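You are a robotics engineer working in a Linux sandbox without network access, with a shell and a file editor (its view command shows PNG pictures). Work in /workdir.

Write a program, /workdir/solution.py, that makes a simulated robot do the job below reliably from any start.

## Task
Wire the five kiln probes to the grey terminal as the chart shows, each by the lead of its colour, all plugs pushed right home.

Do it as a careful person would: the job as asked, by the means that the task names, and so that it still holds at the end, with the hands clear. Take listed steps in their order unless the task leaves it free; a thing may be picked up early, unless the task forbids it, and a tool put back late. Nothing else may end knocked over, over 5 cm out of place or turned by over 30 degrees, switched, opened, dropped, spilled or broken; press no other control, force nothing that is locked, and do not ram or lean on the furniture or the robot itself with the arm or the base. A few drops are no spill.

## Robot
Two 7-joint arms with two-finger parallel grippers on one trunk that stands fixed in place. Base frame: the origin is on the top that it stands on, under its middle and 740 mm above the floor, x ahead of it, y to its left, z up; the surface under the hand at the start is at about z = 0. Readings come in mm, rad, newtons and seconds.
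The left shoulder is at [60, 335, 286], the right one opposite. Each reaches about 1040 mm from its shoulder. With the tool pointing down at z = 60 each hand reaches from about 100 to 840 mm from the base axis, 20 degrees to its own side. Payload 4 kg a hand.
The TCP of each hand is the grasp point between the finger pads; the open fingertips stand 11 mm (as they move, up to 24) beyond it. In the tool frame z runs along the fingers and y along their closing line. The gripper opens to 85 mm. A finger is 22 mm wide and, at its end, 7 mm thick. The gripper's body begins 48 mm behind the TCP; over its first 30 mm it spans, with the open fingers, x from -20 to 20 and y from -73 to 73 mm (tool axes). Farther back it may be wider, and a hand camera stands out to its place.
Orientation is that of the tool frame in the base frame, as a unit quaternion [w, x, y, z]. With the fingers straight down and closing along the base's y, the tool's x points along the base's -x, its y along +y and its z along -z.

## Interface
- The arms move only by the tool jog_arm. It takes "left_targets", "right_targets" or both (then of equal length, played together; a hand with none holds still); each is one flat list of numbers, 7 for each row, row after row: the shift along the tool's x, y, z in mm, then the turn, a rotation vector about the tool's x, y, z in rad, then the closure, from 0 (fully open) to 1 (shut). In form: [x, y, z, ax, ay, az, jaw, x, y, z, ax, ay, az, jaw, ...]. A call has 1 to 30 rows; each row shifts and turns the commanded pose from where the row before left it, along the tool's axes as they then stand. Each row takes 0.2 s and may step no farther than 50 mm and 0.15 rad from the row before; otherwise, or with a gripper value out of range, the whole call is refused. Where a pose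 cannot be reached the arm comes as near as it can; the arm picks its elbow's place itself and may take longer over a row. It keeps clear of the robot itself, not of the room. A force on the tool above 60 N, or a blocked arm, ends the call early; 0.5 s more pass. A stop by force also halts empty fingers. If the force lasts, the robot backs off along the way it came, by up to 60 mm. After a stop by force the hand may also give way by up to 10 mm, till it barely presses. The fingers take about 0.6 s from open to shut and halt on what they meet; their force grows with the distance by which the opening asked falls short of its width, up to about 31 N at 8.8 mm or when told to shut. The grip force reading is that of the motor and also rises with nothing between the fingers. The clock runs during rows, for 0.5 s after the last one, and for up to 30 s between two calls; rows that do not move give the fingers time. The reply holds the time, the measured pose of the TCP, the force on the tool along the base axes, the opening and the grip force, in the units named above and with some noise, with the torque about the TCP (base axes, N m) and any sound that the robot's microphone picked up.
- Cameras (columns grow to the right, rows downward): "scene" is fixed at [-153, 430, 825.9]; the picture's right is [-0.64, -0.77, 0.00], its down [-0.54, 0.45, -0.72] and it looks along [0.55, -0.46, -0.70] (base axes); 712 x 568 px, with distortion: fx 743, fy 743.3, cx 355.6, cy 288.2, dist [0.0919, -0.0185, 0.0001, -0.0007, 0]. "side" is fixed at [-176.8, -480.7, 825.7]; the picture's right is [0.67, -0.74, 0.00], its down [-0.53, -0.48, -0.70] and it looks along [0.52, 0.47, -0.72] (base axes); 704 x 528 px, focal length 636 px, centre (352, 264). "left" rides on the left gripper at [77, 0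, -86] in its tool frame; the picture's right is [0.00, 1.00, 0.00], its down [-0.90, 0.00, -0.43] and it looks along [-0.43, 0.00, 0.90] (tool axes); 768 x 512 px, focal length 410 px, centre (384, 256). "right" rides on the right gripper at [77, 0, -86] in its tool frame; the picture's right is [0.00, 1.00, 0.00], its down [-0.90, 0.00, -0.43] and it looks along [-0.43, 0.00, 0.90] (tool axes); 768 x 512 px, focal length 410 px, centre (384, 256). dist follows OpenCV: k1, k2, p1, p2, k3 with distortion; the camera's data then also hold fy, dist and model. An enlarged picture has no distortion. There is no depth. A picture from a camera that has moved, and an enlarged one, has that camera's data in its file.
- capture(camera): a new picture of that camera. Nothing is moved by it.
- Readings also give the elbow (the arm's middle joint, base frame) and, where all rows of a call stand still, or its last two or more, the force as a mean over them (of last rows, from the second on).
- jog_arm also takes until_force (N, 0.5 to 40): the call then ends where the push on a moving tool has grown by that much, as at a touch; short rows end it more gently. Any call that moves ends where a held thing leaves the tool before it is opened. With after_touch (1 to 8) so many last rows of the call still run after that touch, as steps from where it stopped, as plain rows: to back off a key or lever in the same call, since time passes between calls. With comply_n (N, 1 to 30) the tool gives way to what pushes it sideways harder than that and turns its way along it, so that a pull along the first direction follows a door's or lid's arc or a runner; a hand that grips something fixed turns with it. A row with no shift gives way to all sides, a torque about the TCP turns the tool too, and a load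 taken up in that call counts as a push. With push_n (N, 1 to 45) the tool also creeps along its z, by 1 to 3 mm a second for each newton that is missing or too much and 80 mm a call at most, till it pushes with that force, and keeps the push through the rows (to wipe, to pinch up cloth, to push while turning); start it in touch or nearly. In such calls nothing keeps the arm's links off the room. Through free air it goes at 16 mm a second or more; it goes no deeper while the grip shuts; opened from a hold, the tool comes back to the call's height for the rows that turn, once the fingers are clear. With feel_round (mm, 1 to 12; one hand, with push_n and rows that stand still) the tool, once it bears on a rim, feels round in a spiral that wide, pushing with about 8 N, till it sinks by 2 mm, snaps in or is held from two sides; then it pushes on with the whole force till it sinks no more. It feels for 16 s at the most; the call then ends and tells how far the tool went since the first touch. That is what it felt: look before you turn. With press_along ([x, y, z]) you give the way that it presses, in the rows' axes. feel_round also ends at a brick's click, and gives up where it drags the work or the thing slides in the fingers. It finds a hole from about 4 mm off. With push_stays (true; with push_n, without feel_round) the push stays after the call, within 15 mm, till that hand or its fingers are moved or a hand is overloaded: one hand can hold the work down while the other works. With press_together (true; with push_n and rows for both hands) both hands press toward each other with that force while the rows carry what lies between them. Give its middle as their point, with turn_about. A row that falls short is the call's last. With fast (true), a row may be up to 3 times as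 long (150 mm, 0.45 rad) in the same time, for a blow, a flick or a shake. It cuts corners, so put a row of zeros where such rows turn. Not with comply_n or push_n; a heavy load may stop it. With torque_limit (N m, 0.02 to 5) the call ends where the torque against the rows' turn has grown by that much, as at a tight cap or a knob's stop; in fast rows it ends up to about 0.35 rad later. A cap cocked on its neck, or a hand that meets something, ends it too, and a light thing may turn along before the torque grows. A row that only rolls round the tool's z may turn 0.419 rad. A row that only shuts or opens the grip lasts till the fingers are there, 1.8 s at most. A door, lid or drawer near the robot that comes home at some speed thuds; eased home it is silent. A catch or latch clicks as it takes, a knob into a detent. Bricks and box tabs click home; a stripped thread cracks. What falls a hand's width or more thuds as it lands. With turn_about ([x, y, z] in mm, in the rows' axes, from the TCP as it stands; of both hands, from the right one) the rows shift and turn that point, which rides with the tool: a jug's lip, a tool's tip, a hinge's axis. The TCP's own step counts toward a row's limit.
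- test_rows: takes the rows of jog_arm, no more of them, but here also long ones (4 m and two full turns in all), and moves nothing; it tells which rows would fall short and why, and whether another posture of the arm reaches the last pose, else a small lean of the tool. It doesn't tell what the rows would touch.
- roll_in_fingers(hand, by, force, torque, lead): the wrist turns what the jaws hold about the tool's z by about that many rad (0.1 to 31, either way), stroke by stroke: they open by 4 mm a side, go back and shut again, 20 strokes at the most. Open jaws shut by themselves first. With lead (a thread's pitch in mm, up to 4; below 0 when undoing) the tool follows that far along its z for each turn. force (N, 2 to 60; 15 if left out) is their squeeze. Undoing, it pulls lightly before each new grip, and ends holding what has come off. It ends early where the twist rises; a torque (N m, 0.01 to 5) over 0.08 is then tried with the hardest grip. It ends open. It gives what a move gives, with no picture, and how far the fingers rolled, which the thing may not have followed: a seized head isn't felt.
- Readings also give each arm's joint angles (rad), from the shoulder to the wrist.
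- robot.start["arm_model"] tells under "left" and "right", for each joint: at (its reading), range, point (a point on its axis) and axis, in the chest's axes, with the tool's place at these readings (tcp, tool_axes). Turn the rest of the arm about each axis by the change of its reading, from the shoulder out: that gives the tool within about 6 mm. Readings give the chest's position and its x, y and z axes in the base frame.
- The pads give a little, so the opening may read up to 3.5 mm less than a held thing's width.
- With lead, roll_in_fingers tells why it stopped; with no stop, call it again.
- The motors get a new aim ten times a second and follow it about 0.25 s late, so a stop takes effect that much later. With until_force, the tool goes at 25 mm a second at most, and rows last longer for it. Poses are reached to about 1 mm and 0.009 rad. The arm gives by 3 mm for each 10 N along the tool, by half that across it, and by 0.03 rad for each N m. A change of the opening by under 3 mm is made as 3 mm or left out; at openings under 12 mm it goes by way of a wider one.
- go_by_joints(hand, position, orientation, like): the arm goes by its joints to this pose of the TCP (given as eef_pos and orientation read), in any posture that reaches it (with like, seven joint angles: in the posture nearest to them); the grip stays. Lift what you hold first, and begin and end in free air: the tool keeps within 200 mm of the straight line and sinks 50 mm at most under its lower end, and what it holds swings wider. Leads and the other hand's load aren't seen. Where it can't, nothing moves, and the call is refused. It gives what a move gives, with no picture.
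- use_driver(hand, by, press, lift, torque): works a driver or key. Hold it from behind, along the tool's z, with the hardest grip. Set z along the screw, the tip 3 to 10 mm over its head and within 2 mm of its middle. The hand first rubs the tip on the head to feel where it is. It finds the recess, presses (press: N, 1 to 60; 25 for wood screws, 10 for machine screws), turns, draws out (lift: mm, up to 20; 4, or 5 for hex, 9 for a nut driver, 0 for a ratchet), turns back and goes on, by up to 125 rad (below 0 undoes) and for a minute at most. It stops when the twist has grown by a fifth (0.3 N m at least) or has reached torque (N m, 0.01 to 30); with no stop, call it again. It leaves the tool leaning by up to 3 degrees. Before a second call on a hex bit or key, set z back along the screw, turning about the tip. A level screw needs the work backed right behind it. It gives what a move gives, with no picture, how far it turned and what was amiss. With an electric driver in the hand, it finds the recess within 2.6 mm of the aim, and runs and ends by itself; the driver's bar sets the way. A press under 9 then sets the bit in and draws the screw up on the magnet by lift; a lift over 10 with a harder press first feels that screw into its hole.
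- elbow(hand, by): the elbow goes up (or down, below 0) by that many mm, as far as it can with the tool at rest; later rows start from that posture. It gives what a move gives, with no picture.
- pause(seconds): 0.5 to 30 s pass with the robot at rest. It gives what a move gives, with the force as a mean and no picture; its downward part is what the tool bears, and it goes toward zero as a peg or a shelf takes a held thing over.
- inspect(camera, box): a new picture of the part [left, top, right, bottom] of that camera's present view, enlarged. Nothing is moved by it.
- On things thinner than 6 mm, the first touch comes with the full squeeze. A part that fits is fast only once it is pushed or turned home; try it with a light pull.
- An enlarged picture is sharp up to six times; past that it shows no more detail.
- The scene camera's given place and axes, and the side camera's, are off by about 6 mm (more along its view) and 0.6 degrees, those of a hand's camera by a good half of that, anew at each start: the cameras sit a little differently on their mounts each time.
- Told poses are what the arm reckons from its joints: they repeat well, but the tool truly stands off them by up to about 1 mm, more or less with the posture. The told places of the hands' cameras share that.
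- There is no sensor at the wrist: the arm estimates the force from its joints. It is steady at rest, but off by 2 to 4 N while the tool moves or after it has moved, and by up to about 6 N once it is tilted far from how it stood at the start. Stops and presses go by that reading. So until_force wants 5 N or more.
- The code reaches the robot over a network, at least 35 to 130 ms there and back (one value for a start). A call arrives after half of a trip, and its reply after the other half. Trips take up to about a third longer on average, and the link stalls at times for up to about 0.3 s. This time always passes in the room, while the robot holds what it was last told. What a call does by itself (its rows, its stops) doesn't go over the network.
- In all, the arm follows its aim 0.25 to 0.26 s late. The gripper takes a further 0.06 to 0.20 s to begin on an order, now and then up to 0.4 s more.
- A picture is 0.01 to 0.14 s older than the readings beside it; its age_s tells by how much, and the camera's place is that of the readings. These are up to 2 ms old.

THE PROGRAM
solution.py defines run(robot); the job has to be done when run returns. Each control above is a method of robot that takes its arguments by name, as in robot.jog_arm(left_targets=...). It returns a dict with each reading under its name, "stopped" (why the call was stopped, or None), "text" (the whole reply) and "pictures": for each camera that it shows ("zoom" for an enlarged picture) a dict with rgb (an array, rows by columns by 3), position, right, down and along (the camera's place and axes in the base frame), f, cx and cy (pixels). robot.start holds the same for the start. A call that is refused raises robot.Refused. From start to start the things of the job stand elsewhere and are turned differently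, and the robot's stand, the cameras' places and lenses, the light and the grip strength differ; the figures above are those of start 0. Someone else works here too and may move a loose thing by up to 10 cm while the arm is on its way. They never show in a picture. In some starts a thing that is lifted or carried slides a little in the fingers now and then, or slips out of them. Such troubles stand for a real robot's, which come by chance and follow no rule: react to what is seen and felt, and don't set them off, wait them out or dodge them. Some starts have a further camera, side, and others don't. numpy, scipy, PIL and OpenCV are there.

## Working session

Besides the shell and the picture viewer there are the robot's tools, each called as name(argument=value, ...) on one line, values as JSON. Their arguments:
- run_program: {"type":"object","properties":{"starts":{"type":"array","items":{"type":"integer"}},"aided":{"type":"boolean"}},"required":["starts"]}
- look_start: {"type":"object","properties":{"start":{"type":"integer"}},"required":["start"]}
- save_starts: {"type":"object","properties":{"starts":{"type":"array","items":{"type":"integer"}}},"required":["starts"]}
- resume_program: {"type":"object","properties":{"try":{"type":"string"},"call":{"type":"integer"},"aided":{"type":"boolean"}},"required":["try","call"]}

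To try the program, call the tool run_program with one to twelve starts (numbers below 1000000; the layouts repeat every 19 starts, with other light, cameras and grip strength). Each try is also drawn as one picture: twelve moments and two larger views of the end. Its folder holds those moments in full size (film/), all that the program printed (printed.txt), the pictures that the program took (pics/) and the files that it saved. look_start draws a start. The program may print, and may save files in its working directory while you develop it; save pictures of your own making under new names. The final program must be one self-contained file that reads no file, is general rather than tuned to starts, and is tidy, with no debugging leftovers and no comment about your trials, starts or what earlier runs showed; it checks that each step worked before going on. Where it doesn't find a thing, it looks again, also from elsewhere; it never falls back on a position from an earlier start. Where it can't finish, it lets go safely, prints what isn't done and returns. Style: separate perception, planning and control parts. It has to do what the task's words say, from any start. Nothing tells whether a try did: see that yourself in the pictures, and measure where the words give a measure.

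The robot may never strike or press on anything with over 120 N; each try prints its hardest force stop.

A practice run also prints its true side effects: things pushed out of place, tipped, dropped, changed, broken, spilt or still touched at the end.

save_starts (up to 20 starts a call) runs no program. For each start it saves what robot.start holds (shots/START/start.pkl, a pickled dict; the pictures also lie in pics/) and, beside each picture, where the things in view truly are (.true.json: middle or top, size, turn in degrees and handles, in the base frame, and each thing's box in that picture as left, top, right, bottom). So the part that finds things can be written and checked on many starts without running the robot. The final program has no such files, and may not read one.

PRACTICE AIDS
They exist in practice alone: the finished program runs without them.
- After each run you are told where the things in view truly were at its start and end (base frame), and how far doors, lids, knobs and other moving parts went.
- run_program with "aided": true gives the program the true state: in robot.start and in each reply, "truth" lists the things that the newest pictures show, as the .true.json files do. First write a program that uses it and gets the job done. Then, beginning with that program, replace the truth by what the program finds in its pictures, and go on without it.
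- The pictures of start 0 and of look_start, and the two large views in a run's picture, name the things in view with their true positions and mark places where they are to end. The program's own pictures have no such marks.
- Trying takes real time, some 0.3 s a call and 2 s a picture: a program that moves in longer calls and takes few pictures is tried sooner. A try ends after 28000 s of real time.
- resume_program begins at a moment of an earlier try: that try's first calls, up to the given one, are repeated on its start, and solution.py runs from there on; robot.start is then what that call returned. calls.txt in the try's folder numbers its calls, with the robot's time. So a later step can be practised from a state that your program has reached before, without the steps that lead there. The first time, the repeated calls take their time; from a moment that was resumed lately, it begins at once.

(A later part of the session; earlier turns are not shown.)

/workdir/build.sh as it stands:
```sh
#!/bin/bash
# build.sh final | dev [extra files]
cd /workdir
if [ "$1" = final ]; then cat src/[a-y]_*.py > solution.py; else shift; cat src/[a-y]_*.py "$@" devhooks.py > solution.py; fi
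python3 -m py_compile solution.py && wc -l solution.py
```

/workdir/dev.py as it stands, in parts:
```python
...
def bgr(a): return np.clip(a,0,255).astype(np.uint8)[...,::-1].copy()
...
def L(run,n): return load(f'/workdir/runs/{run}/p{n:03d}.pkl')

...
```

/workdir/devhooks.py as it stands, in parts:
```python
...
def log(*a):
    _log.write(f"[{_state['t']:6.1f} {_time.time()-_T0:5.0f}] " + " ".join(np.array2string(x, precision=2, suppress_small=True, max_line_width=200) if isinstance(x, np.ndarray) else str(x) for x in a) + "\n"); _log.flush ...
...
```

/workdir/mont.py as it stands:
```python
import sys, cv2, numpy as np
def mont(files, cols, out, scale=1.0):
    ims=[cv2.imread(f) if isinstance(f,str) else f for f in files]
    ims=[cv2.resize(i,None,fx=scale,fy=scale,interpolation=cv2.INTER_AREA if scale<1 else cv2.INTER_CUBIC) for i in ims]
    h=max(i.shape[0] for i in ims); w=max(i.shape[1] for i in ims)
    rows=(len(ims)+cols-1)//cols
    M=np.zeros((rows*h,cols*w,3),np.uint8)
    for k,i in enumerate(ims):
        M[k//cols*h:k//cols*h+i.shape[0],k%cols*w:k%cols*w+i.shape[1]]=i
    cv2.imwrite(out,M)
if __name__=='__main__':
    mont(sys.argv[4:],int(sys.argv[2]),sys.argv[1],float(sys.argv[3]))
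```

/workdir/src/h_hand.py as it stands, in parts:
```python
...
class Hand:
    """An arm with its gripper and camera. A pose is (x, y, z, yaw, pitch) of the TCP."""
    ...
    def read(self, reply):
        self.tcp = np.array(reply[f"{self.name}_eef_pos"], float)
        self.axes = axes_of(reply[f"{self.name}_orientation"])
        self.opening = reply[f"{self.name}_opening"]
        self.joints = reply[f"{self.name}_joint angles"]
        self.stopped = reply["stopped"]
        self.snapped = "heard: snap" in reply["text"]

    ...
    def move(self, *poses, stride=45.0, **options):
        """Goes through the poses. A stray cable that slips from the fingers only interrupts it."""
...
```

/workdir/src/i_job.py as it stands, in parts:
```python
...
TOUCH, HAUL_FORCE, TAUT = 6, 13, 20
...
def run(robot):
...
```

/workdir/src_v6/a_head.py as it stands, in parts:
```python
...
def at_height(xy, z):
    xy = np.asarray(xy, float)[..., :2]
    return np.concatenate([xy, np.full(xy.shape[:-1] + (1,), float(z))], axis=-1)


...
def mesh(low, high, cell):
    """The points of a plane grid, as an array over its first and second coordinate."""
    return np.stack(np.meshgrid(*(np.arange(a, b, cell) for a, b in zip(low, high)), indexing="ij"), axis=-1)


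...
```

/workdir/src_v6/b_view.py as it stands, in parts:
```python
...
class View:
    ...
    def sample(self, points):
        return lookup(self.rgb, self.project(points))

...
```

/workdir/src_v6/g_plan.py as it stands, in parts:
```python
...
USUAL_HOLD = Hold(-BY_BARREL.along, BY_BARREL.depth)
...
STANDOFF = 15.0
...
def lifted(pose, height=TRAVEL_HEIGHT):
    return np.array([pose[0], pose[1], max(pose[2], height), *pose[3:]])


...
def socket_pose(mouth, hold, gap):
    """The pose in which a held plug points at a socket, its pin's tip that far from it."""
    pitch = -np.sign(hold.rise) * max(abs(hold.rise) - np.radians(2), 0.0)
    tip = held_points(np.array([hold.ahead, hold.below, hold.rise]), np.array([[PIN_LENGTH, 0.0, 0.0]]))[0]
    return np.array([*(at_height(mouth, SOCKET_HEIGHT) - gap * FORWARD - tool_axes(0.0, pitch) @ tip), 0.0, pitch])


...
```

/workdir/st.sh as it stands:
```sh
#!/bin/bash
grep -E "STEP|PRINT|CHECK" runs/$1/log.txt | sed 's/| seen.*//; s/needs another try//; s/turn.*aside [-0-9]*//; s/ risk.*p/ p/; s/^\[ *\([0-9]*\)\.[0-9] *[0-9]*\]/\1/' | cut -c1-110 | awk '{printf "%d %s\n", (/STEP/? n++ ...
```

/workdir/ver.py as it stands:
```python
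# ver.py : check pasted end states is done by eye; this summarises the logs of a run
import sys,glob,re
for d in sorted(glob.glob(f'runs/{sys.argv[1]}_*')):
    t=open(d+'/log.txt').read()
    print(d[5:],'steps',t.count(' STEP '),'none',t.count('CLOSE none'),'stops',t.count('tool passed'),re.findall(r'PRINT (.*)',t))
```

```bash
cd /workdir; python3 ver.py 024 | cut -c1-200; grep -c TUG runs/024*/log.txt; grep -B4 -A5 "tool passed" runs/024_start215/log.txt | sed 's/q \[[^]]*\]//; s/| seen.*//' | cut -c1-200; grep -B5 "didn't get there" runs/024_start221/log.txt | sed 's/| seen.*//' | cut -c1-260
```

```text
024_start215 steps 17 none 0 stops 1 ['The red plug needs another try: the fingers missed it.', 'The red plug needs another try: the fingers missed it.', 'All five probes are wired.']
024_start216 steps 20 none 1 stops 0 ['The green plug needs another try: it slipped out of the fingers.', 'The yellow plug needs another try: there is no free place within reach.', 'All five probes ar
024_start218 steps 21 none 2 stops 0 ['The blue plug needs another try: the hand was held back.', 'The green plug needs another try: the fingers missed it.', 'All five probes are wired.']
024_start221 steps 25 none 0 stops 0 ["The yellow plug needs another try: the arm didn't get there.", "The yellow plug needs another try: the arm didn't get there.", "The red plug needs another try: t
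024_start225 steps 14 none 0 stops 0 ['All five probes are wired.']
024_start226 steps 14 none 0 stops 0 ['The blue plug needs another try: it sits badly in the fingers.', 'All five probes are wired.']
runs/024_start215/log.txt:1
runs/024_start216/log.txt:1
runs/024_start218/log.txt:1
runs/024_start221/log.txt:0
runs/024_start225/log.txt:0
runs/024_start226/log.txt:0
[  45.8    80] #38 PIC p015 capture {'camera': 'right'}
[  45.8    80] CLOSE [ 339.11 -223.76] yaw -93 score 1.00 TRUE red plug [340.0, -216.0, 8.0] rel [-15.2  -4.  121.5] tilt 90
[  47.4    81] #39   jog r 4  [340.5, -203.1, 44.5] yaw -92.9 pitch -0.1 F [-1.7, 0.7, -1.3] op 24.4 0.0   
[  49.0    83] #40   jog r 5 {'until_force': 6} [339.6, -204.1, 27.6] yaw -92.9 pitch -0.2 F [-1.4, 1.0, -0.1] op 24.4 0.1   
[  50.6    89] #41   jog r 1  [336.0, -204.2, 37.9] yaw -92.4 pitch -0.1 F [-0.2, -0.9, -0.5] op 4.0 0.1  stopped in row 1 (right hand): the force on the tool passed  
[  51.6    91] #42   jog r 1  [336.0, -203.5, 38.9] yaw -92.4 pitch -0.2 F [-0.2, 0.1, 2.3] op 24.0 0.3   
[  51.6    91] PRINT The red plug needs another try: the fingers missed it.
[  51.6    91] TUG
[  55.4    96] #43   jog l 16  [420.4, 199.9, 379.5] yaw 0.2 pitch -22.3 F [-0.9, 0.5, -0.3] op 85.2 0.0   
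[  55.4    96] #43   jog r 16  [419.9, -200.0, 379.4] yaw -0.2 pitch -22.3 F [1.0, -1.8, -0.4] op 24.0 0.0   
[ 279.5   470] #142   jog l 24 {'until_force': 20} [291.4, 313.3, 130.0] yaw 7.2 pitch -0.1 F [1.3, 1.6, 1.0] op 14.8 41.6 q [-3.05 -0.14 -3.01  2.42 -0.02  0.58  3.06]  ['left hand out of reach, approached as far as the arm can: row 22 (row 22: joint 1, 3, 7 
[ 279.5   471] PLACE [162.     6.68] yaw 105
[ 297.7   506] #144   jog l 17 {'until_force': 20} [166.9, -12.7, 46.9] yaw 104.8 pitch -0.2 F [-0.1, 1.5, 2.1] op 14.8 41.9 q [-1.43 -0.67 -2.42  2.13 -0.77  0.62  0.87]  
[ 299.2   510] #145   jog l 5 {'until_force': 6} [166.8, -13.1, 27.1] yaw 104.8 pitch -0.2 F [0.7, 2.9, 2.8] op 14.8 41.4 q [-1.46 -0.71 -2.48  2.14 -0.84  0.57  0.92]  
[ 300.2   512] #146   jog l 1  [166.7, -13.1, 27.1] yaw 104.8 pitch -0.2 F [0.7, 2.9, 2.8] op 24.4 0.1 q [-1.46 -0.71 -2.48  2.14 -0.84  0.57  0.92]  
[ 300.2   512] PRINT The yellow plug needs another try: the arm didn't get there.
--
[ 346.8   573] #159   jog l 24 {'until_force': 20} [291.7, 310.3, 130.3] yaw 6.7 pitch -0.1 F [2.0, 1.8, -0.1] op 14.8 41.6 q [-3.05 -0.14 -3.02  2.42 -0.02  0.58  3.06]  ['left hand out of reach, approached as far as the arm can: row 22 (row 22: joint 1, 3, 7
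[ 346.8   574] PLACE [162.   -68.32] yaw 86
[ 367.9   616] #161   jog l 18 {'until_force': 20} [161.7, -87.6, 47.1] yaw 86.0 pitch 0.0 F [0.7, 3.4, 1.7] op 14.8 41.9 q [-1.5  -0.71 -2.61  1.89 -0.55  0.68  0.86]  
[ 369.4   620] #162   jog l 5 {'until_force': 6} [161.3, -88.2, 27.9] yaw 86.0 pitch 0.0 F [-0.5, -0.2, 2.4] op 14.8 41.8 q [-1.53 -0.74 -2.66  1.9  -0.56  0.63  0.87]  
[ 370.4   621] #163   jog l 1  [161.3, -88.0, 27.8] yaw 86.0 pitch 0.0 F [-0.1, 0.1, 1.9] op 24.4 0.0 q [-1.53 -0.74 -2.66  1.9  -0.56  0.63  0.87]  
[ 370.4   621] PRINT The yellow plug needs another try: the arm didn't get there.
--
[ 644.4  1026] #266   jog l 19 {'until_force': 20} [277.3, 347.2, 131.9] yaw 17.6 pitch 0.1 F [2.5, 1.2, 0.1] op 14.8 41.6 q [-3.06 -0.11 -2.87  2.45 -0.03  0.58  3.06]  ['left hand out of reach, approached as far as the arm can: row 15 (row 15: joint 1, 7 at 
[ 644.4  1026] PLACE [192.    66.68] yaw 120
[ 661.0  1052] #268   jog l 20 {'until_force': 20} [202.3, 49.4, 46.8] yaw 119.7 pitch 0.0 F [0.1, 1.8, 0.6] op 14.8 41.4 q [-1.8  -0.55 -2.72  2.27 -0.54  0.42  0.58]  
[ 662.6  1057] #269   jog l 5 {'until_force': 6} [202.7, 49.6, 27.5] yaw 119.8 pitch 0.0 F [1.4, 1.9, 0.3] op 14.8 41.8 q [-1.83 -0.6  -2.76  2.28 -0.63  0.36  0.67]  
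[ 663.5  1058] #270   jog l 1  [202.5, 49.6, 27.4] yaw 120.3 pitch 0.0 F [-0.2, 1.8, 1.0] op 24.4 0.3 q [-1.83 -0.6  -2.76  2.29 -0.64  0.36  0.66]  
[ 663.5  1058] PRINT The red plug needs another try: the arm didn't get there.
```

```bash
cd /workdir && for r in runs/024_*; do echo $r; sed -n '/PRESS/,$p' $r/log.txt | grep "PRESS\|stopped\|snap\|PRINT" | grep -v "until_force': \(25\|18\)}" | sed 's/q \[[^]]*\]//' | awk '/PRESS/{n++; next} {print n, $0}' | cut -c1-180; done
```

```text
runs/024_start215
10 [ 873.2  1439] PRINT All five probes are wired.
runs/024_start216
10 [ 979.0  1372] PRINT All five probes are wired.
runs/024_start218
10 [1060.0  1507] PRINT All five probes are wired.
runs/024_start221
10 [1406.9  2093] PRINT All five probes are wired.
runs/024_start225
10 [ 833.2  1103] PRINT All five probes are wired.
runs/024_start226
10 [ 891.8  1343] PRINT All five probes are wired.
```

```bash
cd /workdir && ./st.sh 024_start215 1 6 | cut -c1-150; grep -B7 "fingers missed" runs/024_start215/log.txt runs/024_start218/log.txt runs/024_start221/log.txt -h | grep -v PIC | sed 's/q \[[^]]*\]//; s/| seen.*//' | cut -c1-170; cat t30.py
```

```text
1 41 STEP right red barrel at [ 344. -221.] yaw -94  -> [460.  53.] cost -0.99 p014 
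1 51 PRINT The red plug : the fingers missed it.
2 56 STEP left green ends at [407. 153.] yaw 89  -> None cost -0.04 p017 
3 75 STEP right red barrel at [ 363. -203.] yaw -79  -> [460.  53.] cost 0.35 p020 
3 86 PRINT The red plug : the fingers missed it.
4 92 STEP left black ends at [ 389. -246.] yaw -69  -> None cost 0.41 p023 
5 114 STEP right yellow barrel at [ 201. -128.] yaw -90  -> [460.   4.] cost 0.82 p026 
6 141 STEP left yellow ends at [199. 397.] yaw 87  -> None cost 1.07 p030 
[  45.8    78] #37   jog r 13  [344.7, -201.2, 129.5] yaw -93.4 pitch -0.1 F [-0.4, -0.2, -0.5] op 85.2 0.1   
[  45.8    80] CLOSE [ 339.11 -223.76] yaw -93 score 1.00 TRUE red plug [340.0, -216.0, 8.0] rel [-15.2  -4.  121.5] tilt 90
[  47.4    81] #39   jog r 4  [340.5, -203.1, 44.5] yaw -92.9 pitch -0.1 F [-1.7, 0.7, -1.3] op 24.4 0.0   
[  49.0    83] #40   jog r 5 {'until_force': 6} [339.6, -204.1, 27.6] yaw -92.9 pitch -0.2 F [-1.4, 1.0, -0.1] op 24.4 0.1   
[  50.6    89] #41   jog r 1  [336.0, -204.2, 37.9] yaw -92.4 pitch -0.1 F [-0.2, -0.9, -0.5] op 4.0 0.1  stopped in row 1 (right hand): the force on the tool passed  
[  51.6    91] #42   jog r 1  [336.0, -203.5, 38.9] yaw -92.4 pitch -0.2 F [-0.2, 0.1, 2.3] op 24.0 0.3   
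[  51.6    91] PRINT The red plug needs another try: the fingers missed it.
--
[  79.4   144] CLOSE [ 358.66 -206.5 ] yaw -81 score 1.00 TRUE red plug [358.0, -199.0, 7.0] rel [-14.   -5.  122.4] tilt 90
[  81.0   145] #65   jog r 4  [355.4, -186.3, 45.2] yaw -80.8 pitch 0.1 F [-0.8, -0.4, -0.6] op 24.0 0.1   
[  82.9   148] #66   jog r 5 {'until_force': 6} [355.7, -186.8, 27.8] yaw -80.8 pitch 0.1 F [-1.3, -0.3, 2.5] op 24.0 0.1  stopped in row 5 (right hand): force 
[  83.7   150] #67   jog r 1  [355.8, -186.9, 28.6] yaw -80.8 pitch 0.1 F [-0.7, -0.6, 0.9] op 24.0 0.2   
[  85.0   154] #68   jog r 1  [358.2, -186.2, 34.5] yaw -80.8 pitch 0.1 F [1.7, 0.2, 12.4] op 11.6 32.1   
[  86.9   159] #69   jog r 1  [359.4, -185.8, 38.5] yaw -80.8 pitch 0.1 F [-1.0, -1.0, -1.5] op 23.6 0.1   
[  86.9   159] PRINT The red plug needs another try: the fingers missed it.
--
[ 579.9   941] #261   jog r 13  [301.8, -232.3, 131.1] yaw -96.5 pitch -0.2 F [-1.1, 2.0, -1.7] op 85.3 0.0   
[ 579.9   943] CLOSE [ 299.16 -248.77] yaw -93 score 0.50 TRUE green plug [301.0, -256.0, 8.0] rel [-24.2   2.1 123. ] tilt 90
[ 581.8   944] #263   jog r 4  [300.3, -229.2, 44.6] yaw -92.8 pitch 0.5 F [-0.5, 0.3, -2.1] op 23.9 0.1   
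[ 583.4   946] #264   jog r 5 {'until_force': 6} [301.1, -228.6, 27.6] yaw -92.8 pitch 0.4 F [0.5, 1.6, 0.3] op 23.9 0.2   
[ 584.7   949] #265   jog r 1  [301.0, -228.5, 27.2] yaw -92.8 pitch 0.4 F [-2.5, 1.2, -1.0] op 4.0 26.6   
[ 585.9   951] #266   jog r 1  [300.8, -228.4, 27.0] yaw -92.8 pitch 0.4 F [-2.6, 1.3, -1.1] op 23.9 0.2   
[ 585.9   951] PRINT The green plug needs another try: the fingers missed it.
--
[ 684.2  1080] CLOSE [ 229.91 -110.74] yaw -89 score 0.82 TRUE red plug [230.0, -106.0, 8.0] rel [-19.7  -1.3 122.6] tilt 90
[ 686.6  1082] #279   jog r 4  [230.2, -90.9, 44.7] yaw -89.2 pitch -0.2 F [-0.3, 0.2, 1.0] op 24.1 0.0   
[ 688.1  1085] #280   jog r 5 {'until_force': 6} [230.1, -90.5, 35.3] yaw -89.3 pitch -0.2 F [-0.1, 0.2, 0.6] op 24.1 0.5  stopped in row 5 (right hand): force 
[ 688.9  1086] #281   jog r 1  [230.7, -91.1, 36.9] yaw -89.2 pitch -0.2 F [-0.1, 0.3, 0.6] op 24.1 0.0   
[ 690.0  1089] #282   jog r 1  [231.2, -89.8, 38.8] yaw -89.2 pitch -0.5 F [0.5, 1.4, 5.1] op 1.9 42.1   
[ 691.4  1092] #283   jog r 1  [231.1, -89.9, 38.9] yaw -89.2 pitch -0.2 F [0.1, 0.9, 1.3] op 24.1 0.0   
[ 691.4  1092] PRINT The red plug needs another try: the fingers missed it.
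from dev import *
import sys
ims=[]
for a in sys.argv[1:]:
    if '_' in a: run=a; continue
    im=cv2.resize(bgr((L(run,int(a)).rgb/255)**0.7*255),(600,400)); cv2.putText(im,run[4:]+' '+a,(4,20),0,.6,(255,0,255)); ims.append(im)
while len(ims)%3: ims.append(ims[0]*0)
cv2.imwrite('view/a.png',np.vstack([np.hstack(ims[k:k+3]) for k in range(0,len(ims),3)]))
```

```bash
cd /workdir && cat > t41.py <<'E'
from dev import *
import sys
ims=[]
for a in sys.argv[1:]:
    if '_' in a: run=a; continue
    v=L(run,int(a)); c=(v.tcp+v.tool[:,2]*(v.tcp[2]-7.5)/-v.tool[2,2])[:2]
    im=bgr(v.sample(at_height(mesh(c-70,c+70,0.33),7.5)))[::-1,::-1].copy(); cv2.putText(im,run[4:]+' '+a,(4,20),0,.6,(255,0,255)); ims.append(im)
cv2.imwrite('view/a.png',np.hstack(ims))
E
grep -B9 "fingers missed" runs/024_start218/log.txt runs/024_start221/log.txt | grep -o "PIC p[0-9]*"; python3 t41.py 024_start215 15 21 024_start218 $(grep -B9 "fingers missed" runs/024_start218/log.txt | grep -o "PIC p[0-9]*" | tail -1 | cut -c6-) 024_start221 $(grep -B9 "fingers missed" runs/024_start221/log.txt | grep -o "PIC p[0-9]*" | tail -1| cut -c6-)
```

```text
PIC p063
PIC p058
```

View /workdir/view/a.png

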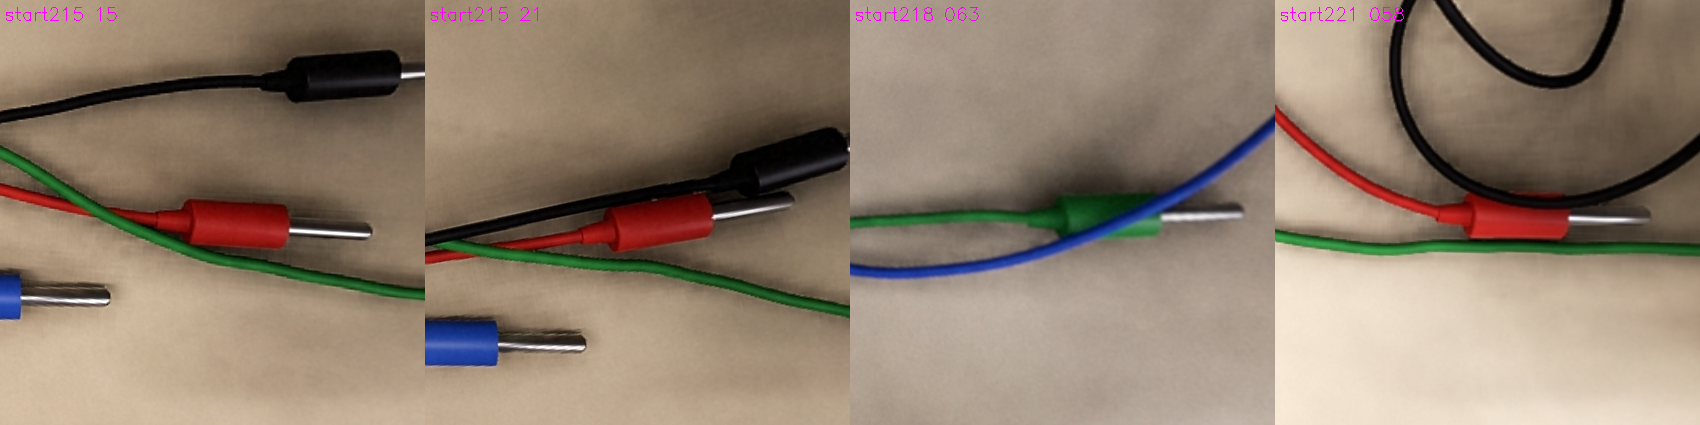

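```bash
cd /workdir && grep -h "tool passed" runs/0{10,12,13,14,15,16,18,19,24}*/log.txt -H | grep -v " jog l.*(right hand)\| jog r.*(left hand)" | sed 's/q \[[^]]*\]//; s/runs.//; s/.log.txt//; s/the force on the tool//' | cut -c1-190; ls -d runs/0{10,12,13,14,15,16,18,19,24}* | wc -l; grep -c "fingers missed" runs/0{13,14,15,16,18,19,24}*/log.txt | awk -F: '{s+=$2} END{print s, NR}'
```

```text
010_start31:[ 779.5  1473] #556   jog r 22  [248.0, -64.6, 186.2] yaw -96.6 pitch -6.5 F [8.9, 7.2, -21.5] op 19.2 2.8  stopped in row 10 (right hand):  passed 
010_start31:[ 782.8  1481] #558   jog r 14  [261.2, -74.7, 189.4] yaw -84.1 pitch -8.0 F [5.8, 8.8, -20.5] op 21.8 2.4  stopped in row 4 (right hand):  passed  
010_start31:[ 788.9  1497] #562   jog r 13  [264.8, -97.2, 181.0] yaw -70.9 pitch -9.6 F [2.3, 10.0, -21.5] op 77.0 0.1  stopped in row 4 (right hand):  passed  
010_start31:[ 793.7  1507] #564   jog r 11  [273.2, -119.0, 175.7] yaw -59.0 pitch -11.7 F [2.9, 16.8, -26.1] op 78.8 0.0  stopped in row 4 (right hand):  passed  
010_start31:[ 798.4  1520] #567   jog r 9  [274.0, -113.0, 178.7] yaw -47.7 pitch -10.9 F [2.1, 7.5, -17.4] op 79.5 0.0  stopped in row 4 (right hand):  passed  
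016_start21:[1495.2  2846] #731   jog r 1  [330.2, 45.4, 39.1] yaw -109.8 pitch -0.5 F [-1.8, 0.4, 1.5] op 0.0 20.7  stopped in row 1 (right hand):  passed  
016_start32:[2687.4  4667] #1183   jog r 24  [344.2, -109.9, 303.8] yaw -75.1 pitch -14.3 F [-3.7, 10.6, -15.9] op 18.5 0.8  stopped in row 15 (right hand):  passed 
016_start32:[2690.2  4677] #1184   jog r 11  [345.6, -126.2, 302.0] yaw -42.3 pitch -19.0 F [-2.1, 12.6, -17.5] op 21.3 3.2  stopped in row 7 (right hand):  passed  
016_start32:[2696.9  4697] #1186   go_ r 0  [394.8, -187.7, 287.9] yaw 1.2 pitch -15.4 F [-5.2, 17.7, -22.2] op 85.3 0.0  stopped (right hand):  passed its limit 
016_start32:[2701.4  4708] #1188   jog r 4  [377.3, -183.2, 300.8] yaw 2.7 pitch -19.5 F [-4.0, 13.6, -18.7] op 85.3 0.0  stopped in row 4 (right hand):  passed  
016_start32:[2702.7  4711] #1189   jog r 3  [371.5, -188.0, 325.0] yaw 2.3 pitch -21.5 F [-0.7, 2.1, -0.5] op 85.3 0.1  stopped in row 3 (right hand):  passed  
018_start21:[1030.0  1466] #449   jog r 1  [269.2, -126.0, 34.6] yaw 5.5 pitch -0.1 F [0.1, -1.4, 3.4] op 30.1 30.2  stopped in row 1 (right hand):  passed  
019_start190:[ 784.3  1521] #385   jog r 25  [397.5, -142.8, 202.9] yaw -109.2 pitch -9.1 F [-0.8, -0.4, 1.9] op 27.9 0.0  stopped in row 12 (right hand):  passed 
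024_start215:[  50.6    89] #41   jog r 1  [336.0, -204.2, 37.9] yaw -92.4 pitch -0.1 F [-0.2, -0.9, -0.5] op 4.0 0.1  stopped in row 1 (right hand):  passed  
63
46 45
```

```bash
cd /workdir && ./st.sh 024_start221 1 30 | cut -c1-130; sed -n '/#13[0-9] /,/#143 /p' runs/024_start221/log.txt | sed 's/| seen.*//' | cut -c1-330 | head -24
```

```text
1 48 STEP left black ends at [308. 356.] yaw 108  -> None cost 0.79 p014 
2 69 STEP right black barrel at [175. -72.] yaw -77  -> [ 357. -164.] cost 0.83 p017 
3 96 STEP left black barrel at [126.  73.] yaw 123  -> [357. -49.] cost -0.95 p021 
4 157 STEP right yellow barrel at [217. -79.] yaw -71  -> [362.  51.] cost 1.71 p025 
5 200 STEP left yellow ends at [200. 462.] yaw 94  -> None cost 0.66 p029 
6 251 STEP left yellow barrel at [149.  69.] yaw 154  -> [361. 327.] cost -0.77 p032 
6 300 PRINT The yellow plug : the arm didn't get there.
7 315 STEP left yellow barrel at [152.  -2.] yaw 161  -> [361. 327.] cost 0.86 p035 
7 370 PRINT The yellow plug : the arm didn't get there.
8 394 STEP right yellow barrel at [140. -71.] yaw 180  -> None cost 1.12 p038 
9 434 STEP right yellow barrel at [155.  -9.] yaw 176  -> None cost 1.79 p041 
10 478 STEP right yellow barrel at [156. -70.] yaw -180  -> None cost 2.47 p044 
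11 518 STEP left yellow barrel at [164. -30.] yaw -180  -> [361. 327.] cost 2.76 p047 
12 574 STEP left red ends at [228. 211.] yaw 90  -> None cost 2.37 p051 
13 615 STEP left red barrel at [134.  88.] yaw 121  -> [360. 403.] cost 1.48 p054 
13 663 PRINT The red plug : the arm didn't get there.
14 679 STEP right red barrel at [ 232. -106.] yaw -90  -> [362. 101.] cost 0.24 p057 
14 691 PRINT The red plug : the fingers missed it.
15 714 STEP left red barrel at [174.  56.] yaw 159  -> [360. 403.] cost 0.94 p060 
16 769 STEP right red barrel at [223. -48.] yaw -92  -> [362. 101.] cost -0.88 p064 
17 813 STEP right green ends at [ 209. -222.] yaw -94  -> None cost 2.44 p068 
18 853 STEP right green barrel at [169. -84.] yaw -149  -> [362. 151.] cost 1.65 p071 
19 902 STEP left green ends at [153. 291.] yaw 111  -> None cost 1.01 p075 
20 946 STEP left green barrel at [139. 105.] yaw 135  -> [361. 252.] cost -1.16 p078 
21 1010 STEP left blue ends at [134. 283.] yaw 88  -> None cost 2.84 p082 
22 1053 STEP right blue barrel at [137. 122.] yaw 155  -> [357.   1.] cost 3.03 p085 
23 1101 STEP left blue barrel at [ 118. -203.] yaw -132  -> None cost 0.81 p089 
24 1140 STEP right blue barrel at [140. -73.] yaw -171  -> [ 357. -269.] cost -0.35 p092 
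24 1197 CHECK p095 [('red', 30.0), ('yellow', 29.5), ('green', 29.0), ('red', 28.5), ('green', 28.0)]
24 1197 CHECK p096 [('blue', 33.0), ('black', 33.0), ('yellow', 34.0), ('blue', 33.0), ('black', 32.5)]
24 1406 CHECK p097 [('red', 29.5), ('yellow', 29.5), ('green', 29.0), ('red', 28.5), ('green', 28.0)]
24 1406 CHECK p098 [('blue', 32.5), ('black', 32.5), ('yellow', 33.5), ('blue', 33.0), ('black', 32.5)]
24 1406 PRINT All five probes are wired.
[ 247.5   415] #130   jog l 30 {'until_force': 20} [179.1, 67.9, 288.2] yaw 4.6 pitch 0.1 F [0.8, 1.1, 1.1] op 41.4 0.1 q [-0.04  0.02 -1.18  1.92  0.03  1.22  1.91]  
[ 249.9   418] #131   jog l 8  [320.6, 200.1, 379.3] yaw -0.1 pitch -21.9 F [0.2, 1.5, 0.6] op 41.4 0.1 q [-0.36  0.34 -0.98  1.45  0.05  1.82  2.52]  
[ 249.9   418] #131   jog r 8  [320.0, -199.7, 380.5] yaw 0.2 pitch -22.0 F [0.2, 0.9, -0.6] op 85.1 0.1 q [-0.13  0.26 -0.62  1.45 -0.03  1.83  2.64]  
[ 251.1   419] #132   jog l 1  [320.6, 200.0, 379.3] yaw -0.1 pitch -21.9 F [0.2, 1.5, 0.7] op 85.1 0.0 q [-0.36  0.34 -0.98  1.45  0.05  1.82  2.52]  
[ 251.1   419] #132   jog r 1  [320.3, -200.0, 380.5] yaw 0.0 pitch -22.0 F [0.2, 1.3, -0.7] op 85.1 0.0 q [-0.14  0.26 -0.62  1.45 -0.03  1.83  2.64]  
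[ 251.1   420] #133 PIC p031 capture {'camera': 'left'}
[ 251.1   421] #134 PIC p032 capture {'camera': 'right'}
[ 251.1   423] STEP left yellow barrel at [149.  69.] yaw 154 turn 0 pitch 0 aside 0 -> [361. 327.] cost -0.77 risk 0.00 p032 
[ 257.0   427] #136   jog l 21  [167.1, 59.6, 130.5] yaw 154.6 pitch 0.1 F [1.3, 2.4, 1.5] op 85.1 0.1 q [-1.02 -0.64 -1.71  2.23 -0.79  0.98  0.23]  
[ 257.0   427] #136   jog r 21  [500.4, -460.1, 378.5] yaw -57.2 pitch -0.2 F [-1.4, 1.5, 0.5] op 85.1 0.0 q [-0.46  0.36 -0.27  1.19  0.09  1.59  2.36]  
[ 257.0   428] #137 PIC p033 capture {'camera': 'left'}
[ 257.0   428] CLOSE [152.08  64.88] yaw 155 score 0.95 TRUE yellow plug [159.0, 62.0, 8.0] rel [ -8.2   1.8 122.5] tilt 90
[ 258.8   429] #138   jog l 4  [169.5, 56.2, 45.0] yaw 154.8 pitch -0.0 F [1.7, 0.2, 1.9] op 24.1 0.0 q [-1.27 -0.76 -2.05  2.32 -1.1   0.76  0.47]  
[ 260.3   432] #139   jog l 5 {'until_force': 6} [170.1, 56.3, 27.1] yaw 154.8 pitch -0.0 F [1.6, 1.5, 1.4] op 24.1 0.1 q [-1.31 -0.8  -2.1   2.33 -1.19  0.74  0.55]  
[ 261.5   433] #140   jog l 1  [170.1, 56.3, 27.1] yaw 154.8 pitch -0.0 F [0.7, 2.8, 1.9] op 14.8 42.1 q [-1.31 -0.8  -2.1   2.33 -1.19  0.74  0.55]  
[ 267.2   443] #141   jog l 6 {'until_force': 20} [202.1, 41.7, 129.9] yaw 154.8 pitch -0.0 F [1.5, 0.8, 2.0] op 14.8 42.2 q [-1.18 -0.65 -1.82  2.15 -0.78  0.98  0.25]  
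[ 279.5   470] #142   jog l 24 {'until_force': 20} [291.4, 313.3, 130.0] yaw 7.2 pitch -0.1 F [1.3, 1.6, 1.0] op 14.8 41.6 q [-3.05 -0.14 -3.01  2.42 -0.02  0.58  3.06]  ['left hand out of reach, approached as far as the arm can: row 22 (row 22: joint 1, 3, 7 at its end (1 is at the shoulder); short by 15.0 mm and 0.122 rad)']
[ 279.5   471] PLACE [162.     6.68] yaw 105
[ 297.7   506] #144   jog l 17 {'until_force': 20} [166.9, -12.7, 46.9] yaw 104.8 pitch -0.2 F [-0.1, 1.5, 2.1] op 14.8 41.9 q [-1.43 -0.67 -2.42  2.13 -0.77  0.62  0.87]  
[ 299.2   510] #145   jog l 5 {'until_force': 6} [166.8, -13.1, 27.1] yaw 104.8 pitch -0.2 F [0.7, 2.9, 2.8] op 14.8 41.4 q [-1.46 -0.71 -2.48  2.14 -0.84  0.57  0.92]  
[ 300.2   512] #146   jog l 1  [166.7, -13.1, 27.1] yaw 104.8 pitch -0.2 F [0.7, 2.9, 2.8] op 24.4 0.1 q [-1.46 -0.71 -2.48  2.14 -0.84  0.57  0.92]  
[ 300.2   512] PRINT The yellow plug needs another try: the arm didn't get there.
[ 311.2   519] #147   jog l 30 {'until_force': 20} [166.0, -12.8, 291.6] yaw 104.9 pitch 0.0 F [0.2, 1.6, 1.0] op 24.4 0.1 q [-1.08 -0.27 -2.07  1.73 -0.24  1.29  0.38]  
[ 314.6   521] #148   jog l 14  [320.5, 200.4, 379.0] yaw 0.2 pitch -21.9 F [1.4, 2.2, 0.5] op 24.4 0.0 q [-0.53  0.55 -1.45  1.44  0.24  1.85  2.21]  
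```

```bash
cd /workdir && awk '/STEP/{n++} (n==7||n==11||n==13||n==15||n==20)' runs/024_start221/log.txt | grep "STEP\|jog l" | grep -v "jog l 1 \|until_force': \(15\|25\|18\|6\)}" | sed "s/| seen.*//; s/{'until_force': 20}/G/; s/F \[[^]]*\]//; s/ op [0-9. ]*q/ q/" | cut -c16-150; cat kin.py | head -40; cat x_ik.py | head -40
```

```text
STEP left yellow barrel at [149.  69.] yaw 154 turn 0 pitch 0 aside 0 -> [361. 327.] cost -0.77 risk 0.00 p032 
#136   jog l 21  [167.1, 59.6, 130.5] yaw 154.6 pitch 0.1  q [-1.02 -0.64 -1.71  2.23 -0.79  0.98  0.23]  
#138   jog l 4  [169.5, 56.2, 45.0] yaw 154.8 pitch -0.0  q [-1.27 -0.76 -2.05  2.32 -1.1   0.76  0.47]  
#141   jog l 6 G [202.1, 41.7, 129.9] yaw 154.8 pitch -0.0  q [-1.18 -0.65 -1.82  2.15 -0.78  0.98  0.25]  
#142   jog l 24 G [291.4, 313.3, 130.0] yaw 7.2 pitch -0.1  q [-3.05 -0.14 -3.01  2.42 -0.02  0.58  3.06]  ['left hand out of reach, ap
#144   jog l 17 G [166.9, -12.7, 46.9] yaw 104.8 pitch -0.2  q [-1.43 -0.67 -2.42  2.13 -0.77  0.62  0.87]  
#147   jog l 30 G [166.0, -12.8, 291.6] yaw 104.9 pitch 0.0  q [-1.08 -0.27 -2.07  1.73 -0.24  1.29  0.38]  
#148   jog l 14  [320.5, 200.4, 379.0] yaw 0.2 pitch -21.9  q [-0.53  0.55 -1.45  1.44  0.24  1.85  2.21]  
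STEP right yellow barrel at [156. -70.] yaw -180 turn 180 pitch 0 aside 0 -> None cost 2.47 risk 0.00 p044 
#208   jog l 8  [500.7, 460.0, 378.2] yaw 57.4 pitch -0.6  q [-0.6   0.4  -0.51  1.18  0.19  1.62  2.27]  
#219   jog l 10  [319.5, 200.2, 379.1] yaw -0.0 pitch -22.1  q [-0.31  0.31 -0.89  1.45  0.03  1.82  2.55]  
STEP left red ends at [228. 211.] yaw 90 turn -90 pitch -20 aside 0 -> None cost 2.37 risk 0.00 p051 
#243   jog l 8  [274.0, 194.5, 130.9] yaw -0.2 pitch -19.6  q [-0.4   0.75 -1.22  2.09  0.52  1.09  2.02]  
#246   jog l 4  [247.4, 189.4, 45.5] yaw -0.2 pitch -20.2  q [-0.23  0.88 -1.    2.23  0.71  0.81  1.86]  
#250   jog l 5 G [241.4, 190.7, 130.3] yaw 0.2 pitch -20.0  q [-0.39  0.72 -1.25  2.17  0.49  1.02  1.97]  
#251   jog l 9 G [176.8, 67.1, 49.6] yaw 0.0 pitch -0.2  q [ 0.6   0.62 -0.74  2.34  0.93  0.5   1.03]  
#254   jog l 30 G [177.0, 66.5, 288.9] yaw 0.1 pitch -0.1  q [-0.25  0.21 -1.59  1.91  0.22  1.24  1.73]  
#255   jog l 8  [321.0, 200.1, 379.5] yaw -0.2 pitch -22.0  q [-0.51  0.65 -1.59  1.44  0.32  1.9   2.08]  
STEP right red barrel at [ 232. -106.] yaw -90 turn 0 pitch 0 aside 0 -> [362. 101.] cost 0.24 risk 0.43 p057 
#277   jog l 12  [498.6, 460.7, 379.4] yaw 57.5 pitch 0.1  q [-0.88  0.55 -1.12  1.17  0.49  1.69  2.03]  
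#285   jog l 12  [320.2, 200.5, 380.4] yaw -0.1 pitch -21.9  q [-0.52  0.52 -1.4   1.44  0.21  1.85  2.25]  
#289   jog l 3  [320.4, 200.5, 379.2] yaw 0.0 pitch -21.3  q [-0.31  0.3  -0.89  1.45  0.03  1.81  2.56]  
STEP left green ends at [153. 291.] yaw 111 turn -90 pitch -40 aside 0 -> None cost 1.01 risk 0.00 p075 
#367   jog l 8  [254.0, 314.4, 130.1] yaw 21.3 pitch -40.0  q [-0.81  0.85 -1.01  2.03  0.33  1.26  2.33]  
#370   jog l 6  [182.6, 284.4, 38.1] yaw 20.1 pitch -40.3  q [-0.66  1.01 -0.84  2.29  0.51  0.85  2.17]  
#374   jog l 5 G [171.7, 280.5, 130.4] yaw 20.2 pitch -39.9  q [-0.81  0.78 -1.09  2.29  0.29  1.06  2.22]  
#375   jog l 11 G [196.5, 82.4, 51.4] yaw 20.0 pitch 0.1  q [ 0.64  0.54 -0.56  2.37  0.77  0.4   0.93]  
#379   jog l 30 G [198.3, 80.3, 289.5] yaw 20.1 pitch 0.1  q [-0.04 -0.01 -1.06  1.93 -0.01  1.22  1.76]  
#380   jog l 8  [320.5, 199.6, 379.4] yaw -0.2 pitch -22.1  q [-0.26  0.29 -0.81  1.44  0.01  1.82  2.58]  
import numpy as np
from scipy.spatial.transform import Rotation
from scipy import optimize
class Arm:
    def __init__(s,m,chest=(0,0,286)):
        s.q0=np.array(m['at']); s.p=np.array(m['point'])+chest; s.a=np.array(m['axis']); s.a/=np.linalg.norm(s.a,axis=1)[:,None]
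        s.tcp=np.array(m['tcp'])+chest; s.R=np.array(m['tool_axes']).T; s.lim=np.array(m['range'])
    def fk(s,q):
        R=np.eye(3); t=np.zeros(3); P=[];A=[]
        for k in range(7):
            P.append(R@s.p[k]+t); A.append(R@s.a[k])
            r=Rotation.from_rotvec(s.a[k]*(q[k]-s.q0[k])).as_matrix()
            t=R@(s.p[k]-r@s.p[k])+t; R=R@r
        return R@s.tcp+t,R@s.R,np.array(P),np.array(A)
    def jac(s,q):
        p,R,P,A=s.fk(q); return np.vstack([np.cross(A,p-P).T/1000,A.T])
    def swing(s,q,side):
        p,R,P,A=s.fk(q); S,E,W=P[1],P[3],P[5]
        u=(W-S)/np.linalg.norm(W-S); out=np.cross([0,0,1],u)*side; out/=np.linalg.norm(out); top=np.cross(u,out)*side
        return np.degrees(np.arctan2((E-S)@out,(E-S)@top))
    def ik(s,pos,Rg,swing,side,q):
        def f(q):
            p,R,_,_=s.fk(q); return np.r_[(p-pos)/300,Rotation.from_matrix(R@Rg.T).as_rotvec(),np.radians(s.swing(q,side)-swing)]
        r=optimize.least_squares(f,q); return r.x,r.cost

def run(robot):
    rng=np.random.default_rng(int(robot.start['left_eef_pos'][0]*10))
    H={n:Hand(robot,n) for n in SIDES}
    like=[-0.45,0.42,-1.05,1.08,0.2,2.1,2.45]
    def quat(R): return np.roll(Rotation.from_matrix(R).as_quat(),1).tolist()
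    S=lambda h:np.array([410,h.side*200,395,0,np.radians(-25)])
    for h in H.values():
        h.read(robot.go_by_joints(hand=h.name,position=S(h)[:3].tolist(),orientation=quat(tool_axes(*S(h)[3:])),like=like))
    for k in range(14):
        h=H['left' if k%2 else 'right']; o=H['right' if k%2 else 'left']
        while True:
            p=np.array([rng.uniform(110,350),h.side*rng.uniform(0,480),130,h.side*np.radians(rng.uniform(20,150)),0])
            if in_reach(h.side,p-(0,0,103,0,0)): break
        g=np.array([rng.choice([300,350,400,440]),h.side*rng.choice([-150,0,150,300,400,450]),130,0,0])
        if not in_reach(h.side,g-(0,0,60,0,0)): continue
        log("NOTE",h.name,p,g)
        travel({o:(400,o.side*380,300,o.side*1.0,0),h:p})
        play({h:h.rows_through(route(h.side,h.pose,g),32)})
        travel({x:S(x) for x in H.values()})
```

```bash
cd /workdir && cat > x_elbow.py <<'E'


def run(robot):
    hand = Hand.__new__(Hand); hand.robot, hand.name, hand.side, hand.gap, hand.tugged = robot, "left", 1.0, 0, False
    hand.read(robot.start)
    log("elbow", robot.start["left_elbow"])
    goal = socket_pose(np.array([361., 327.]), USUAL_HOLD, STANDOFF)
    for by in (-100, -100, -100):
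        r = robot.elbow(hand="left", by=by); hand.read(r); log("elbow", r["left_elbow"], r["text"][:200])
        try:
            hand.move(lifted(goal), goal, stride=32, until_force=TAUT); log("THERE"); break
        except Setback as s: log(s)
E
./build.sh dev x_elbow.py; sed -n 140,143p runs/024_start221/calls.txt
```

```text
1743 solution.py
140 261.5 s jog_arm
141 267.2 s jog_arm
142 279.5 s jog_arm
143 279.7 s test_rows
```

resume_program(try="024_start221", call=142, aided=true)

```text
start 221: the program ran to its end; ended at 285 s after 6 calls; force stops 0; side effects: kiln yellow lead a is still touched; picture: runs/025_start221/film.png
truly, at the start (base frame, mm): red lead middle [231.0, -60.0, 3.0]; red plug middle [234.0, 199.0, 7.0], turned 178.0 degrees; red plug middle [234.0, -320.0, 7.0], turned 1.0 degrees; yellow lead middle [201.0, 179.0, 4.0]; yellow plug middle [202.0, 438.0, 7.0], turned -2.0 degrees; yellow plug middle [219.0, -77.0, 8.0], turned -153.0 degrees; green lead middle [209.0, 42.0, 4.0]; green plug middle [217.0, 299.0, 7.0], turned -3.0 degrees; green plug middle [206.0, -215.0, 7.0], turned -175.0 degrees; black lead middle [322.0, 97.0, 3.0]; black plug middle [307.0, 357.0, 7.0], turned -177.0 degrees; black plug middle [340.0, -162.0, 7.0], turned 4.0 degrees; blue lead middle [121.0, 14.0, 3.0]; blue plug middle [133.0, 274.0, 7.0], turned -2.0 degrees; blue plug middle [108.0, -246.0, 7.0], turned 177.0 degrees; wiring chart middle [606.0, -15.0, 133.0], turned -93.0 degrees
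truly, at the end (base frame, mm): red lead middle [229.0, -60.0, 3.0]; red plug middle [232.0, 200.0, 8.0], turned 174.0 degrees; red plug middle [233.0, -320.0, 8.0], turned 174.0 degrees; yellow lead middle [237.0, 163.0, 41.0]; yellow plug middle [305.0, 314.0, 111.0], turned -84.0 degrees; yellow plug middle [355.0, 50.0, 50.0], turned -91.0 degrees; green lead middle [202.0, 49.0, 3.0]; green plug middle [216.0, 307.0, 8.0], turned 167.0 degrees; green plug middle [207.0, -210.0, 8.0], turned 0.0 degrees; black lead middle [279.0, -103.0, 23.0]; black plug middle [355.0, -50.0, 50.0], turned -90.0 degrees; black plug middle [355.0, -165.0, 50.0], turned -90.0 degrees; blue lead middle [122.0, 16.0, 3.0]; blue plug middle [134.0, 276.0, 8.0], turned 15.0 degrees; blue plug middle [109.0, -244.0, 8.0], turned 42.0 degrees; wiring chart middle [606.0, -15.0, 133.0], turned -93.0 degrees
```

```bash
cd /workdir && cut -c1-330 runs/025_start221/log.txt
```

```text
[   0.0   437] elbow [119.0, 305.9, 702.2]
[ 280.4   437] #1   elb l 0  [291.2, 313.4, 130.1] yaw 7.2 pitch -0.1 F [1.3, 1.6, 0.9] op 14.8 41.8 q [-3.05 -0.14 -3.01  2.42 -0.02  0.58  3.06]  
[ 280.4   437] elbow [119.0, 305.9, 702.2] time_s: 280.4
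left_eef_pos: [291.2, 313.4, 130.1]
left_orientation: [-0.001, -0.063, 0.998, 0.004]
left_force: [1.3, 1.6, 0.9]
left_torque: [-0.22, 0.11, 0.07]
left_opening: 14.8
left_grasp_force: 41.
[ 281.1   439] #2   jog l 3 {'until_force': 20} [291.2, 313.1, 130.0] yaw 6.3 pitch 0.1 F [-0.7, 2.2, 0.6] op 14.8 42.1 q [-3.04 -0.14 -3.01  2.42  0.    0.58  3.05]  ['left hand out of reach, approached as far as the arm can: row 1 (row 1: joint 1, 3, 7 at its end (1 is at the shoulder); short by 14.0 mm and 0.105 rad)']
[ 281.1   439] the arm didn't get there
[ 282.0   440] #3   elb l 0  [291.2, 313.2, 130.0] yaw 6.3 pitch 0.1 F [-0.7, 2.1, 0.6] op 14.8 41.4 q [-3.04 -0.14 -3.01  2.42 -0.    0.58  3.05]  
[ 282.0   440] elbow [119.0, 305.9, 702.2] time_s: 282.0
left_eef_pos: [291.2, 313.2, 130.0]
left_orientation: [0.0, -0.055, 0.998, 0.009]
left_force: [-0.7, 2.1, 0.6]
left_torque: [-0.24, -0.14, -0.01]
left_opening: 14.8
left_grasp_force: 41.
[ 282.9   441] #4   jog l 4 {'until_force': 20} [290.8, 311.6, 130.2] yaw 6.3 pitch 0.4 F [2.0, 1.7, 0.8] op 14.8 42.0 q [-3.04 -0.14 -3.01  2.42 -0.02  0.58  3.07]  ['left hand out of reach, approached as far as the arm can: row 2 (row 2: joint 1, 3, 7 at its end (1 is at the shoulder); short by 17.0 mm and 0.122 rad)']
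[ 282.9   441] the arm didn't get there
[ 283.8   442] #5   elb l 0  [290.8, 311.6, 130.2] yaw 6.4 pitch 0.4 F [1.9, 1.7, 0.8] op 14.8 41.6 q [-3.04 -0.14 -3.01  2.42 -0.02  0.58  3.07]  
[ 283.8   442] elbow [116.1, 306.1, 703.1] time_s: 283.8
left_eef_pos: [290.8, 311.6, 130.2]
left_orientation: [0.003, -0.056, 0.998, 0.004]
left_force: [1.9, 1.7, 0.8]
left_torque: [-0.27, 0.37, 0.01]
left_opening: 14.8
left_grasp_force: 41.6
[ 284.5   443] #6   jog l 3 {'until_force': 20} [292.1, 312.4, 130.3] yaw 5.8 pitch 0.4 F [0.8, 1.0, 1.3] op 14.8 41.5 q [-3.03 -0.14 -3.01  2.42 -0.    0.58  3.06]  ['left hand out of reach, approached as far as the arm can: row 1 (row 1: joint 1, 3, 7 at its end (1 is at the shoulder); short by 15.0 mm and 0.105 rad)']
[ 284.5   443] the arm didn't get there
```

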